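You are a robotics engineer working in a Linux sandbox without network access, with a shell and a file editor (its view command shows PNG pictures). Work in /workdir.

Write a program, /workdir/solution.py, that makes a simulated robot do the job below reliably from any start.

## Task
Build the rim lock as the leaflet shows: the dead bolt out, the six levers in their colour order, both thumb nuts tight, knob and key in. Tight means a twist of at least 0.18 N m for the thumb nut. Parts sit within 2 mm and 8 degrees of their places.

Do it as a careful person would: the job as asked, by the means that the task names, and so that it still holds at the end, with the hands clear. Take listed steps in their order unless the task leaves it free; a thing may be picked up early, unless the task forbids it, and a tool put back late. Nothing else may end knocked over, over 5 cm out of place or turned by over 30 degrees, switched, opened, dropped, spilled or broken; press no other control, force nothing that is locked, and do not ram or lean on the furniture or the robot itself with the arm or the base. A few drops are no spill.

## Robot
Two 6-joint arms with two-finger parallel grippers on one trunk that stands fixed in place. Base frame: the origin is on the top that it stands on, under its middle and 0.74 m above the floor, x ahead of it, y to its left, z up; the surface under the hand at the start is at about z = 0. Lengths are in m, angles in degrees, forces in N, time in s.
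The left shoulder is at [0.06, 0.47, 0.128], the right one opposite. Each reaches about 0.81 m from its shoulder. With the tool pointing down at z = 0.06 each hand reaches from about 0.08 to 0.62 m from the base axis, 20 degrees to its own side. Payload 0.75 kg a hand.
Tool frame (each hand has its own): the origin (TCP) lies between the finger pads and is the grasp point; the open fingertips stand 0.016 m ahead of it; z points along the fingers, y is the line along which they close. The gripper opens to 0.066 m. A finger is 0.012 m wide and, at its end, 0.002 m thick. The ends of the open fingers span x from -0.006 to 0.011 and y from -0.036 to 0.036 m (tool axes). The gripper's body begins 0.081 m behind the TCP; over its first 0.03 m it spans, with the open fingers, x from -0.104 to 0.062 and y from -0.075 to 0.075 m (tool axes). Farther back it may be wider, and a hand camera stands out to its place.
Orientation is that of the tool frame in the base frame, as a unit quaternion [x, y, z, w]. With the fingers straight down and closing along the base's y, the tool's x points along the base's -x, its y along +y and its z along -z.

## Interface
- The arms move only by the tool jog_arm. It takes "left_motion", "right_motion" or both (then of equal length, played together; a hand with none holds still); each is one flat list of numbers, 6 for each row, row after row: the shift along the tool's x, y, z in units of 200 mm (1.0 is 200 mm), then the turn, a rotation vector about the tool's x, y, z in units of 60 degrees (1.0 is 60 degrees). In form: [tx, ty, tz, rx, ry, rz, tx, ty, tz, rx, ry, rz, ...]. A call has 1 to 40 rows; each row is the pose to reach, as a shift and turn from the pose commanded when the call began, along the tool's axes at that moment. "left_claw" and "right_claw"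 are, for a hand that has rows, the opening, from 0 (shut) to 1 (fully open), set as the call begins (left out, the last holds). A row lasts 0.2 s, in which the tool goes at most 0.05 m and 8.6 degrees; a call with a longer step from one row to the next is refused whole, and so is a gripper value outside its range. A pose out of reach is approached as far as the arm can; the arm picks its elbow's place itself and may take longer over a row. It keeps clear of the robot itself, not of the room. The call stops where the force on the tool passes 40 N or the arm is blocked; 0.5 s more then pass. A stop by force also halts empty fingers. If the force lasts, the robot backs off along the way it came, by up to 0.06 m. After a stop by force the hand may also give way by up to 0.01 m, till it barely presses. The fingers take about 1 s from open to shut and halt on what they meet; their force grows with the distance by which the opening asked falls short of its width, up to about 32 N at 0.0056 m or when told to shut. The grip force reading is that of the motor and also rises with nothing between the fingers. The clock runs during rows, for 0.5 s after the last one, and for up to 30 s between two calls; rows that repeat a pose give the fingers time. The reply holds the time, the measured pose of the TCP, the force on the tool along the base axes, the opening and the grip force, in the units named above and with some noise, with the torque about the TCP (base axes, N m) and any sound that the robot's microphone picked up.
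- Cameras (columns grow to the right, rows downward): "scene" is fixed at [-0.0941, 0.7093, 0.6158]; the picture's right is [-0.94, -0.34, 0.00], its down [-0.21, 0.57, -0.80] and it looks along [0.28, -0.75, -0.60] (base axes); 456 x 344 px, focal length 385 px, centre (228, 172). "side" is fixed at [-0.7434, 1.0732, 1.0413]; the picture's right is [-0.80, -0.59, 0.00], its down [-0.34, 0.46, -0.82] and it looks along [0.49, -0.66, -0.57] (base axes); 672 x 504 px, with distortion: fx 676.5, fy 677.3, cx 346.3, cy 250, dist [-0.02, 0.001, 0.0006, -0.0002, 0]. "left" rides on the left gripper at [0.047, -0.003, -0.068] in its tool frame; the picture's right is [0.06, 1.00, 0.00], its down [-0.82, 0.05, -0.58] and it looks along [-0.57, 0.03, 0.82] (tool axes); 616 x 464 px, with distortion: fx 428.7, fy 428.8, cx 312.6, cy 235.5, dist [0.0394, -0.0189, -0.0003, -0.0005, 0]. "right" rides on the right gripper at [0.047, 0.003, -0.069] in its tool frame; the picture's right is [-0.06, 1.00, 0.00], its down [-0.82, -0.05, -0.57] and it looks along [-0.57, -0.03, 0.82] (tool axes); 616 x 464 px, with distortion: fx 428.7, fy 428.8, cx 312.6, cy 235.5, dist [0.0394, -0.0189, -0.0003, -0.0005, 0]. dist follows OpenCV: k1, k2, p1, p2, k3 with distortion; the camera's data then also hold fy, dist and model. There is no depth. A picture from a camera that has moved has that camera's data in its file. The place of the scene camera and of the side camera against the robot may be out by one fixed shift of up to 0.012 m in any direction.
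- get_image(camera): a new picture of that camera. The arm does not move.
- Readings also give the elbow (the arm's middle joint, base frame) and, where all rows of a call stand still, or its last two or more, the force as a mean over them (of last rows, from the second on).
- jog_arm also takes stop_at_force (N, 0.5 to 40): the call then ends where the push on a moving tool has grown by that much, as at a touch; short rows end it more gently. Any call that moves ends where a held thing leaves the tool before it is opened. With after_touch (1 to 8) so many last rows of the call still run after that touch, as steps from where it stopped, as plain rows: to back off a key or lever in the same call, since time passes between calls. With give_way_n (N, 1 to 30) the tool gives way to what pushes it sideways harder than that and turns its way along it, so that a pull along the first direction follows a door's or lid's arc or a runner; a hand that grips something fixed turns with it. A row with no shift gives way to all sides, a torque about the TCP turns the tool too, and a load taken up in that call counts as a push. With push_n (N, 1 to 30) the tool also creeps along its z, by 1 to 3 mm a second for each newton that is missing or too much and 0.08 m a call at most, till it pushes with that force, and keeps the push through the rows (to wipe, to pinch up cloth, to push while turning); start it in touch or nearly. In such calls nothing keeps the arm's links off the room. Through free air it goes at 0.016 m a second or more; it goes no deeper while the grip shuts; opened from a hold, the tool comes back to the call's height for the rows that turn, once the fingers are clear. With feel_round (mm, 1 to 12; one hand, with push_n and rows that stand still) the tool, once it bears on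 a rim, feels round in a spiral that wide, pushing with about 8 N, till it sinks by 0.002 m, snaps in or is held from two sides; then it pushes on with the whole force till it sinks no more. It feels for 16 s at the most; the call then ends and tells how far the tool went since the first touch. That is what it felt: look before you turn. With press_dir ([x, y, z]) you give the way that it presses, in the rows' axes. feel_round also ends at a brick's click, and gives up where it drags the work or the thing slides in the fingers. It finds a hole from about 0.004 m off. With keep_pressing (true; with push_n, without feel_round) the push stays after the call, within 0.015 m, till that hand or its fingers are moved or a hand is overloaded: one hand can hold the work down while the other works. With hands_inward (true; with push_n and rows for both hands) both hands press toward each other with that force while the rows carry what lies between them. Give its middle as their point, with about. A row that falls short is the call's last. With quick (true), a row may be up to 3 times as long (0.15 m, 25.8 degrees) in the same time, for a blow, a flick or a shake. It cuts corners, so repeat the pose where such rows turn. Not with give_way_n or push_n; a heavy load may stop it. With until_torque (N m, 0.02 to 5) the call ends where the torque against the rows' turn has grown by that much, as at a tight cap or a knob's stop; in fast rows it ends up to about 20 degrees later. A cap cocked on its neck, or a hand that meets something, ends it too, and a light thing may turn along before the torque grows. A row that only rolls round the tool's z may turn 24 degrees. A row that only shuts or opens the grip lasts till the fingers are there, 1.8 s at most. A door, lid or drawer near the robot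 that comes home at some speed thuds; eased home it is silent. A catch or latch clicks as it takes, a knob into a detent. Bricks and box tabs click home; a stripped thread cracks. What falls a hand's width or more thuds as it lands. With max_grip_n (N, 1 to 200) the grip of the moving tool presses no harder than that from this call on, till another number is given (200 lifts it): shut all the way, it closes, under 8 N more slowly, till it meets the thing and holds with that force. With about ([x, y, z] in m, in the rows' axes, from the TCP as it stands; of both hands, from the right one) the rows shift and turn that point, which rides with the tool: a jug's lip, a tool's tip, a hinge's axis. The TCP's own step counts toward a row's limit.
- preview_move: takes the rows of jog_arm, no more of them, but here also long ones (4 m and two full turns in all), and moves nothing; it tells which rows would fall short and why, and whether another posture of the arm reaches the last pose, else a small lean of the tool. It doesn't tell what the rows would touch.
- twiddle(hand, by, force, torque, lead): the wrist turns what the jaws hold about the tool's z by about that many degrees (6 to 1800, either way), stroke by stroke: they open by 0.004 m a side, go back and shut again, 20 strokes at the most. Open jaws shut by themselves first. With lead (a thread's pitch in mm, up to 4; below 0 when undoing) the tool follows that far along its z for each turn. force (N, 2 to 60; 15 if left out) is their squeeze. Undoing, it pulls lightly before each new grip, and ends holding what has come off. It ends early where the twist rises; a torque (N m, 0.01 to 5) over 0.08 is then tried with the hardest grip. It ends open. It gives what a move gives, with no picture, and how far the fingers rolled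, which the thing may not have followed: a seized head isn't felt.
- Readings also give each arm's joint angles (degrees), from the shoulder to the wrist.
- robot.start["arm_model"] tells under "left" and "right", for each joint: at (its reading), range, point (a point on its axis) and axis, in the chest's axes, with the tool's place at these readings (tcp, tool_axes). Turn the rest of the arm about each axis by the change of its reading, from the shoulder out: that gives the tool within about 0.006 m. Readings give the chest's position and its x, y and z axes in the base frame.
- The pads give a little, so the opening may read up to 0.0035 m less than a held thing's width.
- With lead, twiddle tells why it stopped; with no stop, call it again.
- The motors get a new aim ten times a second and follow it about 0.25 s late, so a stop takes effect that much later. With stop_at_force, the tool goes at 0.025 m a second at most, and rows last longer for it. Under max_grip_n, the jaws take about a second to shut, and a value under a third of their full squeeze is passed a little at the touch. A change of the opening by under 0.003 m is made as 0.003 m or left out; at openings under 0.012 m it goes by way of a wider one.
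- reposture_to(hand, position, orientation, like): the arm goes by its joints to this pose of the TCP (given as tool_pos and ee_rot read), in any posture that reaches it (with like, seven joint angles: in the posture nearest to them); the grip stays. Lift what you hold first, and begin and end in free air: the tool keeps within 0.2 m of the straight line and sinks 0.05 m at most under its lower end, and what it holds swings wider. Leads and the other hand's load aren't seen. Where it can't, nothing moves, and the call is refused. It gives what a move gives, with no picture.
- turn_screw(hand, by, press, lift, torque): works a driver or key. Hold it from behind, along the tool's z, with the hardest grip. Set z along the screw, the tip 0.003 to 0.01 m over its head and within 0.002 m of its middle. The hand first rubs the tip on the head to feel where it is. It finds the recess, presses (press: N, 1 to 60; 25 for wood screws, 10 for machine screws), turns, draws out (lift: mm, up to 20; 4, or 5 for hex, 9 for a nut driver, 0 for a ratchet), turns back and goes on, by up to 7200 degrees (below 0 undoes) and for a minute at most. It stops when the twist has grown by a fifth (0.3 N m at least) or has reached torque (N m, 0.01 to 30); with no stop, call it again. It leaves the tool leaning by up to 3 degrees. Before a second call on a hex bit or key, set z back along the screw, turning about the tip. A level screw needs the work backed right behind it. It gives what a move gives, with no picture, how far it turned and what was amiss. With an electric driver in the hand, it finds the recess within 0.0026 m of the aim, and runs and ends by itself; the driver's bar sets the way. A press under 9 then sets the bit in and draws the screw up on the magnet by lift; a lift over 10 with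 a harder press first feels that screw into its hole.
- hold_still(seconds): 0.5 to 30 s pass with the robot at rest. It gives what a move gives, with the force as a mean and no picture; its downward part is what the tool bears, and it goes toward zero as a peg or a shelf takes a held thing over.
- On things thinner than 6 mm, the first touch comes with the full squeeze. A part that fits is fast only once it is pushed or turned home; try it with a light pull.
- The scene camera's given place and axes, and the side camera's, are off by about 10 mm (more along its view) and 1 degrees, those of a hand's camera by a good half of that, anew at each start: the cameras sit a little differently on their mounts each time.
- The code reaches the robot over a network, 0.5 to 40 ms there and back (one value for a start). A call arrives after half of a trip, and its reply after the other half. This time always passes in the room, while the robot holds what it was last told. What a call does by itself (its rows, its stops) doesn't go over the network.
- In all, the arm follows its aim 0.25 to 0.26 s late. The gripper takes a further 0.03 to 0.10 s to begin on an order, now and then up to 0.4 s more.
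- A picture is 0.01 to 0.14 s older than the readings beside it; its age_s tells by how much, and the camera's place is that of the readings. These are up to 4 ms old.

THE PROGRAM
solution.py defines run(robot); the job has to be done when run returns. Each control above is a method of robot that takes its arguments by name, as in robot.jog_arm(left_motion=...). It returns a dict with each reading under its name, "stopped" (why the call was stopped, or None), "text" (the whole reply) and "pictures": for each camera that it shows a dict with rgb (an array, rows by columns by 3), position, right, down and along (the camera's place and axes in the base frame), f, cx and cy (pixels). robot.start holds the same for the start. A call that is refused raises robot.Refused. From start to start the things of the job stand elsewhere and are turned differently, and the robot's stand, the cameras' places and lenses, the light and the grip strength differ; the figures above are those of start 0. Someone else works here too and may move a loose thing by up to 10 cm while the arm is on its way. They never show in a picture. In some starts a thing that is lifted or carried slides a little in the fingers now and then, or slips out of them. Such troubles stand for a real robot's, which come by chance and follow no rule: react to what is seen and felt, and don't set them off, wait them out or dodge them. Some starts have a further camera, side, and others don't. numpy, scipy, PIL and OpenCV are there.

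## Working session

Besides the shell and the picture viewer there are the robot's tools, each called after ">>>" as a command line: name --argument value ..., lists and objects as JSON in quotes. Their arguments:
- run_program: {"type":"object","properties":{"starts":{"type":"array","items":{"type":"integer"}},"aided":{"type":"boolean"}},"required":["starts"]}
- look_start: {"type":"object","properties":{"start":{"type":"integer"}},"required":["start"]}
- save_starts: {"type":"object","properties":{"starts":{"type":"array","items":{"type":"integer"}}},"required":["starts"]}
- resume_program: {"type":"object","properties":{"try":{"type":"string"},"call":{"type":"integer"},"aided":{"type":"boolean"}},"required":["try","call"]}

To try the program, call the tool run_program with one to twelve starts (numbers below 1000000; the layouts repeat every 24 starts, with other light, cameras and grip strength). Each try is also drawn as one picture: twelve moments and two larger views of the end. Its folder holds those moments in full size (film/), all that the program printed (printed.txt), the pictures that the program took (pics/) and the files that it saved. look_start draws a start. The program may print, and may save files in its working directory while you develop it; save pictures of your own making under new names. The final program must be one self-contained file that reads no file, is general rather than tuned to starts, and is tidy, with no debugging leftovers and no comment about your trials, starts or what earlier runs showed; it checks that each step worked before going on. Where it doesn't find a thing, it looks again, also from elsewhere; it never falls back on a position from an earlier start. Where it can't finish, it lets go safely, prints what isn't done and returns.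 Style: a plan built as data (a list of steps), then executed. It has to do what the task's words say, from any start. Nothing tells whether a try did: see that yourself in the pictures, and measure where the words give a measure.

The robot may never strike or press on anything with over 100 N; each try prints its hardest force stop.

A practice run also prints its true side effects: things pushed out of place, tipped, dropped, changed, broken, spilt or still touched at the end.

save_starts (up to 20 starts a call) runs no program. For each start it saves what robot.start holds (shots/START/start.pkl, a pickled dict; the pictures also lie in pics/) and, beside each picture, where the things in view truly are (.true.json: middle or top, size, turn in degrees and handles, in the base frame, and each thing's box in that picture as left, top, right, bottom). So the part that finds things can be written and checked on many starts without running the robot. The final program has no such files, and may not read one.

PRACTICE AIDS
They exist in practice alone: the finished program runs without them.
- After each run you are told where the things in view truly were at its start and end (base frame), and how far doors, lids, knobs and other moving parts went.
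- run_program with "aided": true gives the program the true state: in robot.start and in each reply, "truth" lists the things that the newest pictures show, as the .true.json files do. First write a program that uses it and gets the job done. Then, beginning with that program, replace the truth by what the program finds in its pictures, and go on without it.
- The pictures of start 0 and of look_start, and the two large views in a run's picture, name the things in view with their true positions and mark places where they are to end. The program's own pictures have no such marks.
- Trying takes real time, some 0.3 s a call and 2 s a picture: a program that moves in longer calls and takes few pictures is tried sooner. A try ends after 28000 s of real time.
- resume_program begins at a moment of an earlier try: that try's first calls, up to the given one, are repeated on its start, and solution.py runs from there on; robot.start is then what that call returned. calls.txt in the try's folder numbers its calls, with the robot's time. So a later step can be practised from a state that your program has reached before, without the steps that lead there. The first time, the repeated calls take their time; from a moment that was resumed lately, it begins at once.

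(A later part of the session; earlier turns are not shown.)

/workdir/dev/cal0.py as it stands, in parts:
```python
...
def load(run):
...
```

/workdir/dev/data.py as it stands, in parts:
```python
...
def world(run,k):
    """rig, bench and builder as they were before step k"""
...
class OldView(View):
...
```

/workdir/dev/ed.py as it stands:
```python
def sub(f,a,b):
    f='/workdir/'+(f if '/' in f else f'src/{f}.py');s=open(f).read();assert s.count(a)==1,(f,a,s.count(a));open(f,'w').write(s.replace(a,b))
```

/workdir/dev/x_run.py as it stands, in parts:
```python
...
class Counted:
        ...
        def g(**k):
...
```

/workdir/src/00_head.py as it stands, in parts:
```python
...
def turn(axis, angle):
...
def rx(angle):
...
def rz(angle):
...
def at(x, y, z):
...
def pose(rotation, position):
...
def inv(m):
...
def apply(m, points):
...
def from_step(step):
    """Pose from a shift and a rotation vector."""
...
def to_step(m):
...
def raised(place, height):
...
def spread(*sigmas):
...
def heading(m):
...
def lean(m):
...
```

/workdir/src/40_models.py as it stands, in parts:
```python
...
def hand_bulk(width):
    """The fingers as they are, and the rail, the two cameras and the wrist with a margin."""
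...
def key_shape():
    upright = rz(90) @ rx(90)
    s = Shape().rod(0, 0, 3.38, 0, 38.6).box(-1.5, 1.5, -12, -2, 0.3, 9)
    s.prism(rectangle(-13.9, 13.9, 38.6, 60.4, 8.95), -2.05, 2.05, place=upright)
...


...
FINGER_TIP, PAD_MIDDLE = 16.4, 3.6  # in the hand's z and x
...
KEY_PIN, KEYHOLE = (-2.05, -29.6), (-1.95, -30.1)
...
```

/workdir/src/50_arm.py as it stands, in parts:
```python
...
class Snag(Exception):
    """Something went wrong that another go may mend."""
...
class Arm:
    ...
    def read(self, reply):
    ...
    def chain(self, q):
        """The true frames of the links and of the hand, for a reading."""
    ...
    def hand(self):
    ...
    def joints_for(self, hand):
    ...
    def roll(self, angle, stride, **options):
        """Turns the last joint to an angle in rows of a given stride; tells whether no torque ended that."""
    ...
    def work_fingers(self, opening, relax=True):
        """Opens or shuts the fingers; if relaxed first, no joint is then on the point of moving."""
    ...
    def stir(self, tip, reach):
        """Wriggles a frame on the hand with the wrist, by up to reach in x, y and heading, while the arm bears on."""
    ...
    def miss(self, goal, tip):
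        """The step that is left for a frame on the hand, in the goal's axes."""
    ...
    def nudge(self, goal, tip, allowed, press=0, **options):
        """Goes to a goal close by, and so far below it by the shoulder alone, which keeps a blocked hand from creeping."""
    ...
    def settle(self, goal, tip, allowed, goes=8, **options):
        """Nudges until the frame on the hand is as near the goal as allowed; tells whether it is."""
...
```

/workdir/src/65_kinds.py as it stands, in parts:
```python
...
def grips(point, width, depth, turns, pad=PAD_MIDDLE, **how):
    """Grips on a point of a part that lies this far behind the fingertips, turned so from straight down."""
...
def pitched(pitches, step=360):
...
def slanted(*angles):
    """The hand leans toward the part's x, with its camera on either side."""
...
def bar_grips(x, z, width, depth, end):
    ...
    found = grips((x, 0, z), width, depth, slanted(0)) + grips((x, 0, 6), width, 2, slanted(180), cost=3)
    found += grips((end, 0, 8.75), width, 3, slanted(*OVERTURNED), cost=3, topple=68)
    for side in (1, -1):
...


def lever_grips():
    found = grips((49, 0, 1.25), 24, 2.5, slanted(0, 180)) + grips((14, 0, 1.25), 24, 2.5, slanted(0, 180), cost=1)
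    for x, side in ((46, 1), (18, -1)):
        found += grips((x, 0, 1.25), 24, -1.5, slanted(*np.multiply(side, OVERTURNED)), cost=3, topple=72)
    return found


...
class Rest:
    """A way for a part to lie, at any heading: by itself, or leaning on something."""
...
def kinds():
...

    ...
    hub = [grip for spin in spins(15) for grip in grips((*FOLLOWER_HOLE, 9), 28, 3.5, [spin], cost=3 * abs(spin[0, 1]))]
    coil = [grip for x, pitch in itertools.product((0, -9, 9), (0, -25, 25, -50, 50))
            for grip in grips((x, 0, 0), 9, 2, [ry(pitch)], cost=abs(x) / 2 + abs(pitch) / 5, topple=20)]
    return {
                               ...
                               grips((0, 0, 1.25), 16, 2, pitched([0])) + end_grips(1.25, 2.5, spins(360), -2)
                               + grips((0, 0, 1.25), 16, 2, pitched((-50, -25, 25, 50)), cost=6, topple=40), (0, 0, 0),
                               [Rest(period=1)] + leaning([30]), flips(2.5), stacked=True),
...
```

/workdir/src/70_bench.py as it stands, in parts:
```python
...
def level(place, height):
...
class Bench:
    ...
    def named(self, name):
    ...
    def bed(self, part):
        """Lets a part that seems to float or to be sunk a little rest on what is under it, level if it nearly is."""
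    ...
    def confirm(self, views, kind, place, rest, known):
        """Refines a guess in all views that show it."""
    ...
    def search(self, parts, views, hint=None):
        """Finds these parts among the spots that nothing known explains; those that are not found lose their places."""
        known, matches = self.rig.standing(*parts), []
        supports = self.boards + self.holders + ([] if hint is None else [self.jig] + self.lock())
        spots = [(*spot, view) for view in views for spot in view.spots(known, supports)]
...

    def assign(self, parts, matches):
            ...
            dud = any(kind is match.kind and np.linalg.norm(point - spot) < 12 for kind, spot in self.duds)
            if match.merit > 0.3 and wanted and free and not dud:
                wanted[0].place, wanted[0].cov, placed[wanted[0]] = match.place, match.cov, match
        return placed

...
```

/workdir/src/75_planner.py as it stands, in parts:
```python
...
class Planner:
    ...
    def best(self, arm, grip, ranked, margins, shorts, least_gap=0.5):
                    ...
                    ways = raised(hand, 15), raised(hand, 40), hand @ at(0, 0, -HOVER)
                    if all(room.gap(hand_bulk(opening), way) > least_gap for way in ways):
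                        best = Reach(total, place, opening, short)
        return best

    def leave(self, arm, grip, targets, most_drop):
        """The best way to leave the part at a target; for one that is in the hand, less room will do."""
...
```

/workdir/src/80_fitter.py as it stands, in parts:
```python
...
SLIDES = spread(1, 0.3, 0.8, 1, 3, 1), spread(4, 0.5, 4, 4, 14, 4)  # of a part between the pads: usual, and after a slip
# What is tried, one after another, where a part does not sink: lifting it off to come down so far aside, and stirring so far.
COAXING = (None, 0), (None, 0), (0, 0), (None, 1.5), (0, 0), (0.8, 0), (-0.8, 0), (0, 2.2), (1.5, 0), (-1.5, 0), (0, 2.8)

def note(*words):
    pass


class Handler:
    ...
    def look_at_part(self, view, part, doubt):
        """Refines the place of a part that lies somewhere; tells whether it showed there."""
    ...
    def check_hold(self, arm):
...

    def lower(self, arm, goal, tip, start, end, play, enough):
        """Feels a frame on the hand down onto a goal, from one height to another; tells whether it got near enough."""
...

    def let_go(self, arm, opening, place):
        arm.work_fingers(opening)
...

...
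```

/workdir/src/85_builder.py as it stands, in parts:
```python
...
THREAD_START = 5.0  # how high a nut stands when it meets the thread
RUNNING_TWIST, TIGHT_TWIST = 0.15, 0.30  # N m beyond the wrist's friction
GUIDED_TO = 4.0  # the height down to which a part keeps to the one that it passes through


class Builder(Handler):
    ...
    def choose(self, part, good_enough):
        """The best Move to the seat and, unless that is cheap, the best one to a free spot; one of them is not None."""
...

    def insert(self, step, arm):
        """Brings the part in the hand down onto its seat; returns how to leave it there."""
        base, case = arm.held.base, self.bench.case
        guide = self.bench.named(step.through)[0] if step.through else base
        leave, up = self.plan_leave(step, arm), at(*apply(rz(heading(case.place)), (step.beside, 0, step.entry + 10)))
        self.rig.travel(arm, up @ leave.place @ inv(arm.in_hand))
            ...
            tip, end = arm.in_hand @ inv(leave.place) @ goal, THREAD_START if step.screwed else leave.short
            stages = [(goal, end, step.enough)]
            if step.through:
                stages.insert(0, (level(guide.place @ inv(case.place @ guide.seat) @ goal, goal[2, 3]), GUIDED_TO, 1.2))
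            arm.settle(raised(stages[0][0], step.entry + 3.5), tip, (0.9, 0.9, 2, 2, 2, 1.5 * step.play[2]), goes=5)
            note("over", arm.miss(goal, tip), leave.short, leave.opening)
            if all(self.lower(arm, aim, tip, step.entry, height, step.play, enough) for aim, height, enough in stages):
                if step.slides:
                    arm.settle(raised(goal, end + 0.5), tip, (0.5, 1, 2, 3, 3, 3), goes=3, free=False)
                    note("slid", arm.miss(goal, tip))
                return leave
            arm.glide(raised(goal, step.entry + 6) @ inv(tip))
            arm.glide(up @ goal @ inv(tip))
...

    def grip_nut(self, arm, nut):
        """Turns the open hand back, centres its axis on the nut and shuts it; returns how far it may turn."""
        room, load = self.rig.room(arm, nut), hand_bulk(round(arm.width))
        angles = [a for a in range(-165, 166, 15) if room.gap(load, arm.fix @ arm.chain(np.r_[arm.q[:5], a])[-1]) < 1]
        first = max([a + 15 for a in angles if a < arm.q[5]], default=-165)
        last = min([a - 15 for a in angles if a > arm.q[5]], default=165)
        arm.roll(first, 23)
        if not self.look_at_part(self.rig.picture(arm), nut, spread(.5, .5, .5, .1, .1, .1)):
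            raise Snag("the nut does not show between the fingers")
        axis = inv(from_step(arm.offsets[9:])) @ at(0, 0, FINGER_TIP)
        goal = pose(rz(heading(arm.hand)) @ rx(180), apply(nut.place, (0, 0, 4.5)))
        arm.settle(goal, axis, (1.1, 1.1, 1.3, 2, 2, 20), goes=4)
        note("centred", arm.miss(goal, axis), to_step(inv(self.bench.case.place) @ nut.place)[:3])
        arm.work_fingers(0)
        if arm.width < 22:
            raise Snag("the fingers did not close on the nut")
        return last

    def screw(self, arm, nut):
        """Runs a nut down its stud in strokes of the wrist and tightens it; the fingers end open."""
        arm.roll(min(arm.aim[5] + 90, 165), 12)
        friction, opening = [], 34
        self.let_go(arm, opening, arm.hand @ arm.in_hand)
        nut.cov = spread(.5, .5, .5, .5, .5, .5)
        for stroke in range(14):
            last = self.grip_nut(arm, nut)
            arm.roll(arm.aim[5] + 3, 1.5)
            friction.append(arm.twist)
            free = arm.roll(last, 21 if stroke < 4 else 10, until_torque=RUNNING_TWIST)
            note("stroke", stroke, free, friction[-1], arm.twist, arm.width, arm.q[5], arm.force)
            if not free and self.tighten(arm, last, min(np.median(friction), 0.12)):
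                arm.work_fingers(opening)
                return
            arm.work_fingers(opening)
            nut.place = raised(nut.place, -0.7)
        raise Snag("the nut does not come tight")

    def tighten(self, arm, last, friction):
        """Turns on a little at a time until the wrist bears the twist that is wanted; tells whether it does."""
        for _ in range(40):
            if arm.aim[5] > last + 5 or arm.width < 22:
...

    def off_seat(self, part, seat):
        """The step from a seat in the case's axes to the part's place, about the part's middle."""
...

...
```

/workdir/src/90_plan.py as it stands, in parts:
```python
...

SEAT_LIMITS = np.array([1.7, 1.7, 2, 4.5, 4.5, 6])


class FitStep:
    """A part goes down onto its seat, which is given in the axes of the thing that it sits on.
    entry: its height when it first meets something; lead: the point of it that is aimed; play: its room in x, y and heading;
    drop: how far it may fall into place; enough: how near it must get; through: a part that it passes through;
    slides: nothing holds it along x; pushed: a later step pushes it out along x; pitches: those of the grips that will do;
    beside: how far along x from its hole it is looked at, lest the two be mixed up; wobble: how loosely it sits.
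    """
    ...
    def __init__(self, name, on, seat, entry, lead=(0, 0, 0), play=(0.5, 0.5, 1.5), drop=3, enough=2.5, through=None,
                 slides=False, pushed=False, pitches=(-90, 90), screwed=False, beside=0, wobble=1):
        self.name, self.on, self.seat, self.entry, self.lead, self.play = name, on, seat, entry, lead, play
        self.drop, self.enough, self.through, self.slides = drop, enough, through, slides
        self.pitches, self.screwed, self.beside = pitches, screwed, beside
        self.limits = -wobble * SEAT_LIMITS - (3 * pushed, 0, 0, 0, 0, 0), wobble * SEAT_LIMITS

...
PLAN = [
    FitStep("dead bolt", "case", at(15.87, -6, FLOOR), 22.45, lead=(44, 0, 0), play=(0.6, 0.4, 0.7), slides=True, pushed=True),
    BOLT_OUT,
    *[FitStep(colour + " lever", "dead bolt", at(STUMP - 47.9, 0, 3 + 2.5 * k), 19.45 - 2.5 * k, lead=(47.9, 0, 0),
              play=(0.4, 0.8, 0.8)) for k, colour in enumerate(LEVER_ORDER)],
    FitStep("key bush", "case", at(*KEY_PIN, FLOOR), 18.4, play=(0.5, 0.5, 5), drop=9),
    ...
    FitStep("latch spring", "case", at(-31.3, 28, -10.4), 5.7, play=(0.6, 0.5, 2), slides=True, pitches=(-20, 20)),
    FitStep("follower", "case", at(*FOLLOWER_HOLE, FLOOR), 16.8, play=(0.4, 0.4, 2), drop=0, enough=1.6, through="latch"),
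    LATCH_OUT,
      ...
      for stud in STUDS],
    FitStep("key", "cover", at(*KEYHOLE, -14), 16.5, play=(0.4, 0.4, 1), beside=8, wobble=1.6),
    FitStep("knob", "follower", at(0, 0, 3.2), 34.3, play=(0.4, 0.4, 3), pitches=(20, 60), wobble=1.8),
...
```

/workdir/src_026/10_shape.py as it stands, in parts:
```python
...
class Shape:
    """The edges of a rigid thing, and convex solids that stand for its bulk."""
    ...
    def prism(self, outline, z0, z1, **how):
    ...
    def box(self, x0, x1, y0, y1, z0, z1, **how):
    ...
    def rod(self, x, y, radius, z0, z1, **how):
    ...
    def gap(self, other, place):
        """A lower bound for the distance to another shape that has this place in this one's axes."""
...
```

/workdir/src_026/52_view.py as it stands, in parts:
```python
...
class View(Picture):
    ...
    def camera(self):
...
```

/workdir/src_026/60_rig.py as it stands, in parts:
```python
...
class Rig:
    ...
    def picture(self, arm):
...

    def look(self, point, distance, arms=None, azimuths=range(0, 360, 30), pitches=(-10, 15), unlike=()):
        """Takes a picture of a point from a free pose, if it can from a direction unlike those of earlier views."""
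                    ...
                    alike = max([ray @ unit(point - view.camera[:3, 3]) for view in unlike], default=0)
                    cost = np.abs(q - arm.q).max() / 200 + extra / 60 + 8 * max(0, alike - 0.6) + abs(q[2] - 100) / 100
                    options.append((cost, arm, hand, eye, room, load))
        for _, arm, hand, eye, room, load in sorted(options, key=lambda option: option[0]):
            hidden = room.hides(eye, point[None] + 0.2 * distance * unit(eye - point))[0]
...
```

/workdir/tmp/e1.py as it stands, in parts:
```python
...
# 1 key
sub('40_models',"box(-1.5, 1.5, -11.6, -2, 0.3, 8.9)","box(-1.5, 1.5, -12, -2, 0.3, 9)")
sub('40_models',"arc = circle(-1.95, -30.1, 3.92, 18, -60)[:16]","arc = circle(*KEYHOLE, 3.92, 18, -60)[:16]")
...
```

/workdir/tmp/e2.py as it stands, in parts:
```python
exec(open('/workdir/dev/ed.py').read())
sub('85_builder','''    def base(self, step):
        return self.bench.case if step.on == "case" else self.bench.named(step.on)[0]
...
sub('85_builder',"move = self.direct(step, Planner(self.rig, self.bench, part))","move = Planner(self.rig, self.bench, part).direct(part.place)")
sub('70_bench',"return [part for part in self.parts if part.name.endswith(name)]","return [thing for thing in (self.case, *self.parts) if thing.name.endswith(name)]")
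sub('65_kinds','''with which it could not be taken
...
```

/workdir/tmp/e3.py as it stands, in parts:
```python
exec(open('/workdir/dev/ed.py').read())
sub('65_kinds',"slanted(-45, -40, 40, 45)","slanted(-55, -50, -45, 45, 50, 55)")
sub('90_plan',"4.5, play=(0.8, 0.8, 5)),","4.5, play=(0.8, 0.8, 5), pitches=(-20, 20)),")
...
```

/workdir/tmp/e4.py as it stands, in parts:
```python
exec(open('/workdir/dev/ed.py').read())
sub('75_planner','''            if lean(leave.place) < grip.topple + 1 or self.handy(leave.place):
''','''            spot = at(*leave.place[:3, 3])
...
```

View /workdir/tmp/a.png

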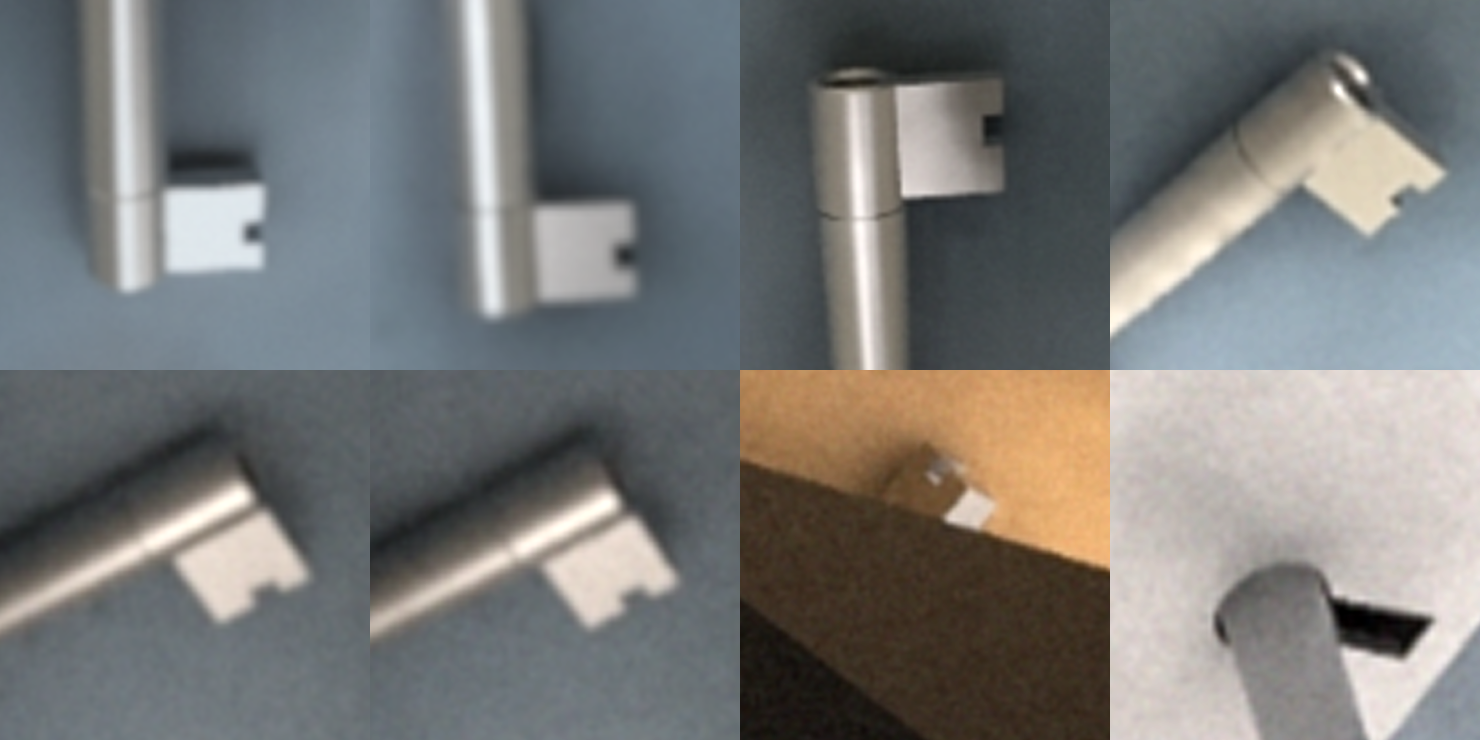

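```bash
cd /workdir && export OMP_NUM_THREADS=1 OPENBLAS_NUM_THREADS=1; cat > tmp/t1.py <<'EOF'
exec(open('/workdir/tmp/pl2.py').read().split("if __name__=='__main__':\n  dbg")[0])
D=load('027_start46')
print([(k,t['centre']) for k,p in enumerate(D.pics) for t in p['truth'] or [] if 'bush' in t['name']][:6])
dbg('027_start41',12,'latch spring',lambda p:p.place,lambda g:abs(g.pitch)<30)
dbg('027_start46',8,'key bush',lambda p:p.place,lambda g:abs(g.pitch)<1)
rig,bench,b=world('027_start46',8);part=bench.named('key bush')[0];part.step,part.base=PLAN[8],bench.case;bench.bed(part)
print([d(m) for m in b.choose(part,12)])
EOF
python3 tmp/t1.py 2>&1| grep -v "left pitch.*None, '.*None, '" | cut -c1-220; python3 - <<'EOF'
import cv2,glob
im=cv2.imread('/workdir/shots/22/pics/000_side.png') if glob.glob('/workdir/shots/22/pics/*side*') else None
print(glob.glob('/workdir/shots/22/pics/*'),glob.glob('/workdir/runs/027_start46/film/*')[:3])
EOF
```

```text
[(7, [-0.079, -0.021, 0.005]), (16, [-0.079, -0.021, 0.005]), (51, [-0.079, -0.021, 0.005]), (52, [-0.079, -0.021, 0.005]), (53, [-0.079, -0.021, 0.005]), (54, [-0.079, -0.021, 0.005])]
latch spring 15
   right pitch 0 [-4.  0. 14.] [(0, -2.0, '2.4 parts board/0'), (0, -9.0, '-33.7 stand/17')] leave (0.6, 0, 0)
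   right pitch -25 [-9.  0. 12.] [(25, 18.0, '0.5 parts board/7'), (25, -43.0, '-61.4 stand/17')] leave (1.8, 8, 0)
   right pitch 25 [ 3.  0. 15.] [(25, -37.0, '-29.1 stand/16'), (25, -4.0, '0.5 parts board/0')] leave (1.6, 8, 0)
   right pitch 0 [-13.   0.  14.] [(0, 7.0, '-0.9 parts board/0'), (0, -18.0, '-42.6 stand/17')] leave (0.7, 0, 0)
   right pitch -25 [-18.   0.  12.] [(25, 26.0, '-0.9 parts board/0'), (25, -52.0, '-62.0 stand/17')] leave (1.7, 8, 0)
   right pitch 25 [-6.  0. 15.] [(25, -28.0, '-21.2 stand/16'), (25, -4.0, '-0.9 parts board/7')] leave (1.9, 12, 0)
   right pitch 0 [ 5.  0. 14.] [(0, -11.0, '-0.9 parts board/0'), (0, -0.0, '-24.7 stand/17')] leave (0.6, 0, 0)
   right pitch -25 [-0.  0. 12.] [(25, 9.0, '-0.9 parts board/0'), (25, -35.0, '-55.8 stand/17')] leave (2.1, 12, 0)
   right pitch 25 [12.  0. 15.] [(25, -46.0, '-37.0 stand/16'), (25, -4.0, '-0.9 parts board/7')] leave (1.6, 8, 0)
key bush 42
   left pitch 0 [-4.  0. 19.] [(0, 32.0, '-23.6 stand/16'), (0, 32.0, '-24.0 stand/16')] leave (0.3, 0, 0)
   right pitch 0 [-4.  0. 19.] [(0, 39.0, '-23.6 stand/16'), (0, 39.0, '-24.0 stand/16')] leave (0.3, 0, 0)
['l c6 w13.9 take(28,0,t10) leave(20,7,t10,l0)', None]
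['/workdir/shots/22/pics/000_scene.png', '/workdir/shots/22/pics/000_left.json', '/workdir/shots/22/pics/000_left.png', '/workdir/shots/22/pics/000_side.true.json', '/workdir/shots/22/pics/000_scene.json', '/workdir/shots/22/pics/000_scene.true.json', '/workdir/shots/22/pics/000_right.true.json', '/workdir/shots/22/pics/000_right.png', '/workdir/shots/22/pics/000_left.true.json', '/workdir/shots/22/pics/000_side.json', '/workdir/shots/22/pics/000_right.json', '/workdir/shots/22/pics/000_side.png'] ['/workdir/runs/027_start46/film/03_137s.png', '/workdir/runs/027_start46/film/07_605s.png', '/workdir/runs/027_start46/film/08_832s.png']
```

```bash
cd /workdir && cat > tmp/e5.py <<'EOF'
exec(open('/workdir/dev/ed.py').read())
import re
# nuts
sub('85_builder','RUNNING_TWIST, TIGHT_TWIST = 0.15, 0.30  # N m beyond the wrist\'s friction','RUNNING_TWIST, TIGHT_TWIST, AMPLE_TWIST = 0.15, 0.20, 0.24  # N m beyond the wrist\'s friction')
sub('85_builder','GUIDED_TO = 4.0  # the height down to which a part keeps to the one that it passes through\n','')
s=open('/workdir/src/85_builder.py').read()
a,b=s.index('    def grip_nut'),s.index('    def off_seat')
s=s[:a]+'''    def grip_nut(self, arm, nut):
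        """Turns the open hand back, centres its axis on the nut and shuts it; returns how far it may turn."""
        def centre(within):
            goal = pose(rz(heading(arm.hand)) @ rx(180), apply(nut.place, (0, 0, 4.5)))
            return arm.settle(goal, inv(from_step(arm.offsets[9:])) @ at(0, 0, FINGER_TIP), (within, within, 1.2 * within, 2, 2, 20), 4)

        room, load = self.rig.room(arm, nut), hand_bulk(round(arm.width))
        angles = [a for a in range(-165, 166, 15) if room.gap(load, arm.fix @ arm.chain(np.r_[arm.q[:5], a])[-1]) < 1]
        first = max([a + 15 for a in angles if a < arm.q[5]], default=-165)
        last = min([a - 15 for a in angles if a > arm.q[5]], default=165)
        if not centre(2.5):
            raise Snag("the hand is not over the nut")
        arm.roll(first, 23)
        if not self.look_at_part(self.rig.picture(arm), nut, spread(.5, .5, .5, .1, .1, .1)):
            raise Snag("the nut does not show between the fingers")
        centre(1.1)
        note("centred", to_step(inv(self.bench.case.place) @ nut.place)[:3])
        arm.work_fingers(0)
        if arm.width < 23:
            raise Snag("the fingers did not close on the nut")
        return last

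    def screw(self, arm, nut):
        """Runs a nut down its stud in strokes of the wrist, slowly near the end, and tightens it; the fingers end open."""
        arm.roll(min(arm.aim[5] + 90, 165), 5, until_torque=RUNNING_TWIST)
        friction, opening = [], 34
        self.let_go(arm, opening, arm.hand @ arm.in_hand)
        nut.cov = spread(.5, .5, .5, .5, .5, .5)
        for _ in range(14):
            last = self.grip_nut(arm, nut)
            arm.roll(arm.aim[5] + 3, 1.5)
            friction.append(arm.twist)
            stride = 21 if self.off_seat(nut, nut.step.seat)[2] > 2.2 else 5
            free = arm.twist < AMPLE_TWIST and arm.roll(last, stride, until_torque=RUNNING_TWIST)
            note("stroke", len(friction), free, friction[-1], arm.twist, arm.width, arm.q[5], arm.force)
            tight = not free and self.tighten(arm, min(np.median(friction), 0.1))
            arm.work_fingers(opening)
            if tight:
                return
            nut.place = raised(nut.place, -0.7 * free)
        raise Snag("the nut does not come tight")

    def tighten(self, arm, friction):
        """Turns on by a few degrees at most, as the fingers then slide; tells whether the wrist bears the twist wanted."""
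        twists = []
        while len(twists) < 3 or len(twists) < 6 and np.mean(twists[-3:]) < AMPLE_TWIST:
            arm.roll(arm.aim[5] + (1 if twists else 3), 3.1)
            note("  tighten", arm.q[5], arm.aim[5] - arm.q[5], arm.twist, arm.width)
            twists.append(arm.twist - friction)
        return np.mean(twists[-3:]) > TIGHT_TWIST

'''+s[b:]
open('/workdir/src/85_builder.py','w').write(s)
# coaxing
s=open('/workdir/src/80_fitter.py').read()
a,b=s.index('# What is tried'),s.index('\n\ndef note')
s=s[:a]+'''# What is tried where a part does not sink: lifting it so far, coming down shifted or tilted so, and stirring so far.
Coax = collections.namedtuple("Coax", "lift offset stir", defaults=(0, np.eye(4), 0))
PECKING = (Coax(), Coax(), Coax(2.5), Coax(stir=1.5), Coax(2.5), Coax(2.5, at(0.8, 0, 0)), Coax(2.5, at(-0.8, 0, 0)),
           Coax(2.5, stir=2.2), Coax(2.5, at(1.5, 0, 0)), Coax(2.5, at(-1.5, 0, 0)), Coax(2.5, stir=2.8))
ROCKING = (Coax(), Coax(), Coax(stir=1.5), *[Coax(0, at(0, 0, 10) @ rz(way) @ rx(tilt) @ rz(-way) @ at(0, 0, -10), 1.5)
                                             for tilt in (2.5, 4.5) for way in (0, 180, 90, 270)])
'''+s[b:]
a,b=s.index('    def lower'),s.index('    def let_go')
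s=s[:a]+'''    def lower(self, arm, goal, tip, start, end, play, enough, coaxing=PECKING):
        """Feels a frame on the hand down onto a goal, from one height to another.

        Returns that frame as it had to be shifted or tilted on the way, or None if it did not get near enough.
        """
        height = lowest = -arm.miss(goal, tip)[2]
        stalls, allowed, as_hand = 0, (*play[:2], 0.5, 1, 1, play[2]), rz(heading(inv(tip)))
        while height > end + (enough if stalls else 0.7) and stalls < len(coaxing):
            coax, wary = coaxing[stalls], height > start - 4 or stalls
            led, target = tip @ as_hand @ coax.offset @ inv(as_hand), max(end - 0.5 - stalls, height - (3 if wary else 6))
            touch = max(target, min(height - 0.3, start)) if wary else target
            if coax.lift:
                arm.nudge(raised(goal, height + coax.lift), led, allowed, free=False)
            arm.nudge(raised(goal, touch), led, allowed, touch - target, free=False)
            if coax.stir and -arm.miss(goal, tip)[2] > height - 1.5:
                arm.stir(tip, coax.stir * np.array([1, 1, play[2]]))
            self.check_hold(arm)
            wanted, height = height - target, -arm.miss(goal, tip)[2]
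            note("  lower", stalls, arm.miss(goal, tip), arm.force)
            stalls, tip = (0, led) if lowest - height > min(wanted, 3) / 2 else (stalls + 1, tip)
            lowest = min(lowest, height)
        return tip if height < end + enough else None

'''+s[b:]
open('/workdir/src/80_fitter.py','w').write(s)
sub('85_builder','''            stages = [(goal, end, step.enough)]
            if step.through:
                stages.insert(0, (level(guide.place @ inv(case.place @ guide.seat) @ goal, goal[2, 3]), GUIDED_TO, 1.2))
            arm.settle(raised(stages[0][0], step.entry + 3.5), tip, (0.9, 0.9, 2, 2, 2, 1.5 * step.play[2]), goes=5)
            note("over", arm.miss(goal, tip), leave.short, leave.opening)
            if all(self.lower(arm, aim, tip, step.entry, height, step.play, enough) for aim, height, enough in stages):
                if step.slides:
                    arm.settle(raised(goal, end + 0.5), tip, (0.5, 1, 2, 3, 3, 3), goes=3, free=False)
                    note("slid", arm.miss(goal, tip))
                return leave
''','''            gate = level(guide.place @ inv(case.place @ guide.seat) @ goal, goal[2, 3]) if step.through else goal
            if self.sink(step, arm, tip, gate, goal, end):
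                return leave
''')
sub('85_builder','''    def insert(self, step, arm):''','''    def sink(self, step, arm, tip, gate, goal, end):
        """Takes a frame on the hand down by way of a gate to a height over its goal; tells whether it got there."""
        arm.settle(raised(gate, step.entry + 3.5), tip, (0.9, 0.9, 2, 2, 2, 1.5 * step.play[2]), goes=5)
        note("over", arm.miss(goal, tip), end)
        led = self.lower(arm, gate, tip, step.entry, step.through.height, step.play, 1.2) if step.through else tip
        if led is None or self.lower(arm, goal, led, step.entry, end, step.play, step.enough, step.coaxing) is None:
            return False
        if step.slides:
            arm.settle(raised(goal, end + 0.5), tip, (0.5, 1, 2, 3, 3, 3), goes=3, free=False)
            note("slid", arm.miss(goal, tip))
        return True

    def insert(self, step, arm):''')
sub('85_builder',"self.bench.named(step.through)[0]","self.bench.named(step.through.name)[0]")
sub('85_builder',"(step.beside, 0, step.entry + 10)","(*step.beside, step.entry + 10)")
sub('90_plan',"beside=0, wobble=1):","beside=(0, 0), wobble=1, coaxing=PECKING):")
sub('90_plan',"self.pitches, self.screwed, self.beside = pitches, screwed, beside","self.pitches, self.screwed, self.beside, self.coaxing = pitches, screwed, beside, coaxing")
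sub('90_plan',"        self.limits = -wobble * SEAT_LIMITS - (3 * pushed, 0, 0, 0, 0, 0), wobble * SEAT_LIMITS",
"        most = SEAT_LIMITS * (wobble, wobble, 1, wobble, wobble, wobble)\n        self.limits = -most - (3 * pushed, 0, 0, 0, 0, 0), most")
sub('90_plan','through="latch"','through=Gate("latch", 4)')
sub('90_plan','''FitStep("key", "cover", at(*KEYHOLE, -14), 16.5, play=(0.4, 0.4, 1), beside=8, wobble=1.6),''',
'''FitStep("key", "case", at(*KEYHOLE, -14), 16.5, play=(0.4, 0.4, 1), enough=2.3, through=Gate("cover", 12.5), beside=(8, 0),
            wobble=1.6, coaxing=ROCKING),''')
sub('90_plan','''4.5, 4.5, 6])
''','''4.5, 4.5, 6])
Gate = collections.namedtuple("Gate", "name height")  # a part that another passes through, and keeps to down to this height
''')
sub('90_plan',"through: a part that it passes through;","through: its Gate;")
sub('90_plan',"beside: how far along x from its hole it is looked at, lest the two be mixed up; wobble: how loosely it sits.","beside: where it shows best, in x and y from its hole; wobble: how loosely it sits; coaxing: what helps it on at last.")
# key model
sub('40_models',"s = Shape().rod(0, 0, 3.38, 0, 38.6).box(-1.5, 1.5, -12, -2, 0.3, 9)",
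"""bit = np.array([(-2, 0.3), (-2, 9), (-12, 9), (-12, 5.6), (-10.5, 5.6), (-10.5, 3.6), (-12, 3.6), (-12, 0.3)])
    s = Shape().rod(0, 0, 3.38, 0, 38.6).prism(bit, -1.5, 1.5, place=upright)""")
# grips
sub('65_kinds',"(0, -25, 25, -50, 50))\n","(0, -12, 12, -30, 30, -50, 50))\n")
sub('65_kinds',"pitched((-50, -25, 25, 50)), cost=6","pitched((-50, -30, -12, 12, 30, 50)), cost=6")
sub('65_kinds','''    found += grips((end, 0, 8.75)''','''    found += grips((x, 0, z), width, depth, slanted(-15, 15), cost=5)
    found += grips((end, 0, 8.75)''')
sub('65_kinds','''    for x, side in ((46, 1), (18, -1)):
''','''    for x, side in ((46, 1), (18, -1)):
        found += grips((x + 3 * side, 0, 1.25), 24, 2, slanted(-15, 15), cost=6)
''')
sub('75_planner','''                    if all(room.gap(hand_bulk(opening), way) > least_gap for way in ways):
''','''                    shuts = room.gap(hand_bulk(grip.width + 1), hand) > least_gap - 1
                    if shuts and all(room.gap(hand_bulk(opening), way) > least_gap for way in ways):
''')
# look
sub('60_rig',"pitches=(-10, 15), unlike","pitches=(-10, 15, -30), unlike")
sub('60_rig',"+ abs(q[2] - 100) / 100\n","+ abs(q[2] - 100) / 100\n                    cost += 5 * (pitch < -25)\n")
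# search
sub('70_bench','''        known, matches = self.rig.standing(*parts), []
''','''        known = self.rig.standing(*parts)
        matches = [self.confirm(views, part.kind, part.place, Rest(), known) for part in parts if part.place is not None]
''')
sub('70_bench','''            if match.merit > 0.3 and wanted and free and not dud:
''','''            if match.merit > 0.3 and wanted and free and not dud and np.all(np.abs(point[:2] - (150, 0)) < (400, 540)):
''')
EOF
python3 tmp/e5.py; export OMP_NUM_THREADS=1 OPENBLAS_NUM_THREADS=1; cat > tmp/t1.py <<'EOF'
exec(open('/workdir/tmp/pl2.py').read().split("if __name__=='__main__':\n  dbg")[0])
rig,bench,b=world('027_start41',12);part=bench.named('latch spring')[0];part.step,part.base=PLAN[12],bench.case
print([d(m) for m in b.choose(part,12)])
D=load('027_start41');V=[OldView(D[k],rig) for k in (65,66,67)]
m=bench.search([part],V[:2],apply(part.place,part.kind.middle)).get(part);print(m and (m.merit,to_step(m.place)))
rig,bench,b=world('027_start46',8)
def tr(arm,h,o): print(arm.side,to_step(h).round(),round(180-lean(h)));arm.q=arm.joints_for(h)
class F:
    def __init__(s,a): s.camera=a.hand@a.camera
rig.travel=tr;rig.picture=F
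for p in [(-79,-21,5),(-70,0,5),(-120,0,5),(-60,50,5),(-40,-70,5),(0,-380,5),(150,-470,5),(-60,390,5)]:
    V=[];print(p)
    for _ in range(2): V+=filter(None,[rig.look(p,150,unlike=V)])
    print([np.linalg.norm(v.camera[:3,3]-p).round() for v in V])
EOF
python3 tmp/t1.py
```

```text
['r c5 w9 take(23,0,t12) leave(13,0,t17,l12)', None]
None
(-79, -21, 5)
right [ -82.  -51.   91. -110. -110.  -30.] 30
right [ -82.  -51.   91. -110. -110.  -30.] 30
[np.float64(180.0), np.float64(180.0)]
(-70, 0, 5)
[]
(-120, 0, 5)
right [-122.  -34.  131. -110. -110.  -30.] 30
right [-122.  -34.  131. -110. -110.  -30.] 30
[np.float64(220.0), np.float64(220.0)]
(-60, 50, 5)
left [-116.  144.  157.   83.  144.  -11.] 15
left [ 34. 106. 157. 169.  45. -22.] 15
[np.float64(270.0), np.float64(270.0)]
(-40, -70, 5)
right [-79. -73.  87.   0. 165.   0.] 15
right [ -38. -135.  118. -119.  119.   16.] 15
[np.float64(180.0), np.float64(220.0)]
(0, -380, 5)
right [ -65. -382.  118.    0.  165.    0.] 15
right [  31. -323.  118.  148.   86.  -20.] 15
[np.float64(220.0), np.float64(220.0)]
(150, -470, 5)
right [ 207. -501.  118. -169.   45.   22.] 15
right [ 198. -385.  156.  148.   86.  -20.] 15
[np.float64(220.0), np.float64(270.0)]
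(-60, 390, 5)
left [ -62.  358.   65. -119.  119.   16.] 15
left [-137.  390.  119.    0.  165.    0.] 15
[np.float64(150.0), np.float64(220.0)]
```

```bash
cd /workdir && wc -l src/* && cat mk.sh && ls dev tmp runs | head -150
```

```text
   106 src/00_head.py
   133 src/10_shape.py
   131 src/20_picture.py
    63 src/25_chart.py
    55 src/30_kin.py
   202 src/40_models.py
   212 src/50_arm.py
   107 src/52_view.py
    39 src/55_calib.py
   149 src/60_rig.py
   145 src/65_kinds.py
   331 src/70_bench.py
   148 src/75_planner.py
   202 src/80_fitter.py
   280 src/85_builder.py
    61 src/90_plan.py
    16 src/95_run.py
  2380 total
#!/bin/bash
# mk.sh LAST [run step]
cd /workdir
cat src/*.py dev/rec.py dev/x_run.py > solution.py
echo "LAST=$1" >> solution.py
if [ -n "$2" ]; then echo "RESUME=('$2',$3)" >> solution.py; grep "==== step $3 " runs/$2/log.txt; else echo "RESUME=None" >> solution.py; fi
python3 -c "import ast;ast.parse(open('solution.py').read())"
dev:
base0.py
bias.py
cal0.py
data.py
ed.py
explore.py
ins.py
kin.py
lib.py
nut.py
pv.py
rec.py
rig0.py
sm.py
tx.py
x_calib.py
x_ctl.py
x_ctl2.py
x_ctl3.py
x_fric.py
x_nut.py
x_parts.py
x_prev.py
x_prev2.py
x_run.py
x_survey.py

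runs:
003_start0
004_start0
005_start0
006_start0
007_start0
007_start1
008_start0
009_start0
010_start0
010_start101
010_start202
010_start303
011_start0
011_start12
011_start13
011_start20
011_start8
012_start1
013_start1
013_start12
013_start13
013_start16
013_start17
013_start19
013_start20
013_start22
013_start23
013_start4
013_start6
013_start9
014_start0
015_start0
016_start0
017_start0
018_start0
019_start0
020_start0
021_start0
022_start0
022_start1
022_start13
022_start16
022_start4
022_start6
023_start16
023_start4
024_start16
024_start3
025_start1
025_start13
025_start16
025_start22
025_start6
025_start8
026_start12
026_start17
026_start19
026_start20
026_start22
026_start3
027_start26
027_start29
027_start31
027_start33
027_start41
027_start46

tmp:
X0.pkl
a.png
b.png
ba0.py
bench12.pkl
bench13.pkl
bench16.pkl
bench17.pkl
bench19.pkl
bench20.pkl
bench22.pkl
bench23.pkl
bench6.pkl
bound.pkl
bound2.pkl
c1.py
c2.py
c3.py
c4.py
c5.py
c6.py
c7.py
c8.py
c9.py
case0.pkl
case1.pkl
cov.py
cov2.py
dome.py
dome2.py
dome3.py
dome4.py
e.py
e1.py
e2.py
e22.py
e3.py
e4.py
e5.py
e6.py
e8.py
f1.py
f2.py
f3.py
fing.pkl
k1.py
k2.py
k3.py
kin5.pkl
l.py
loose.pkl
m0.png
m1.png
```

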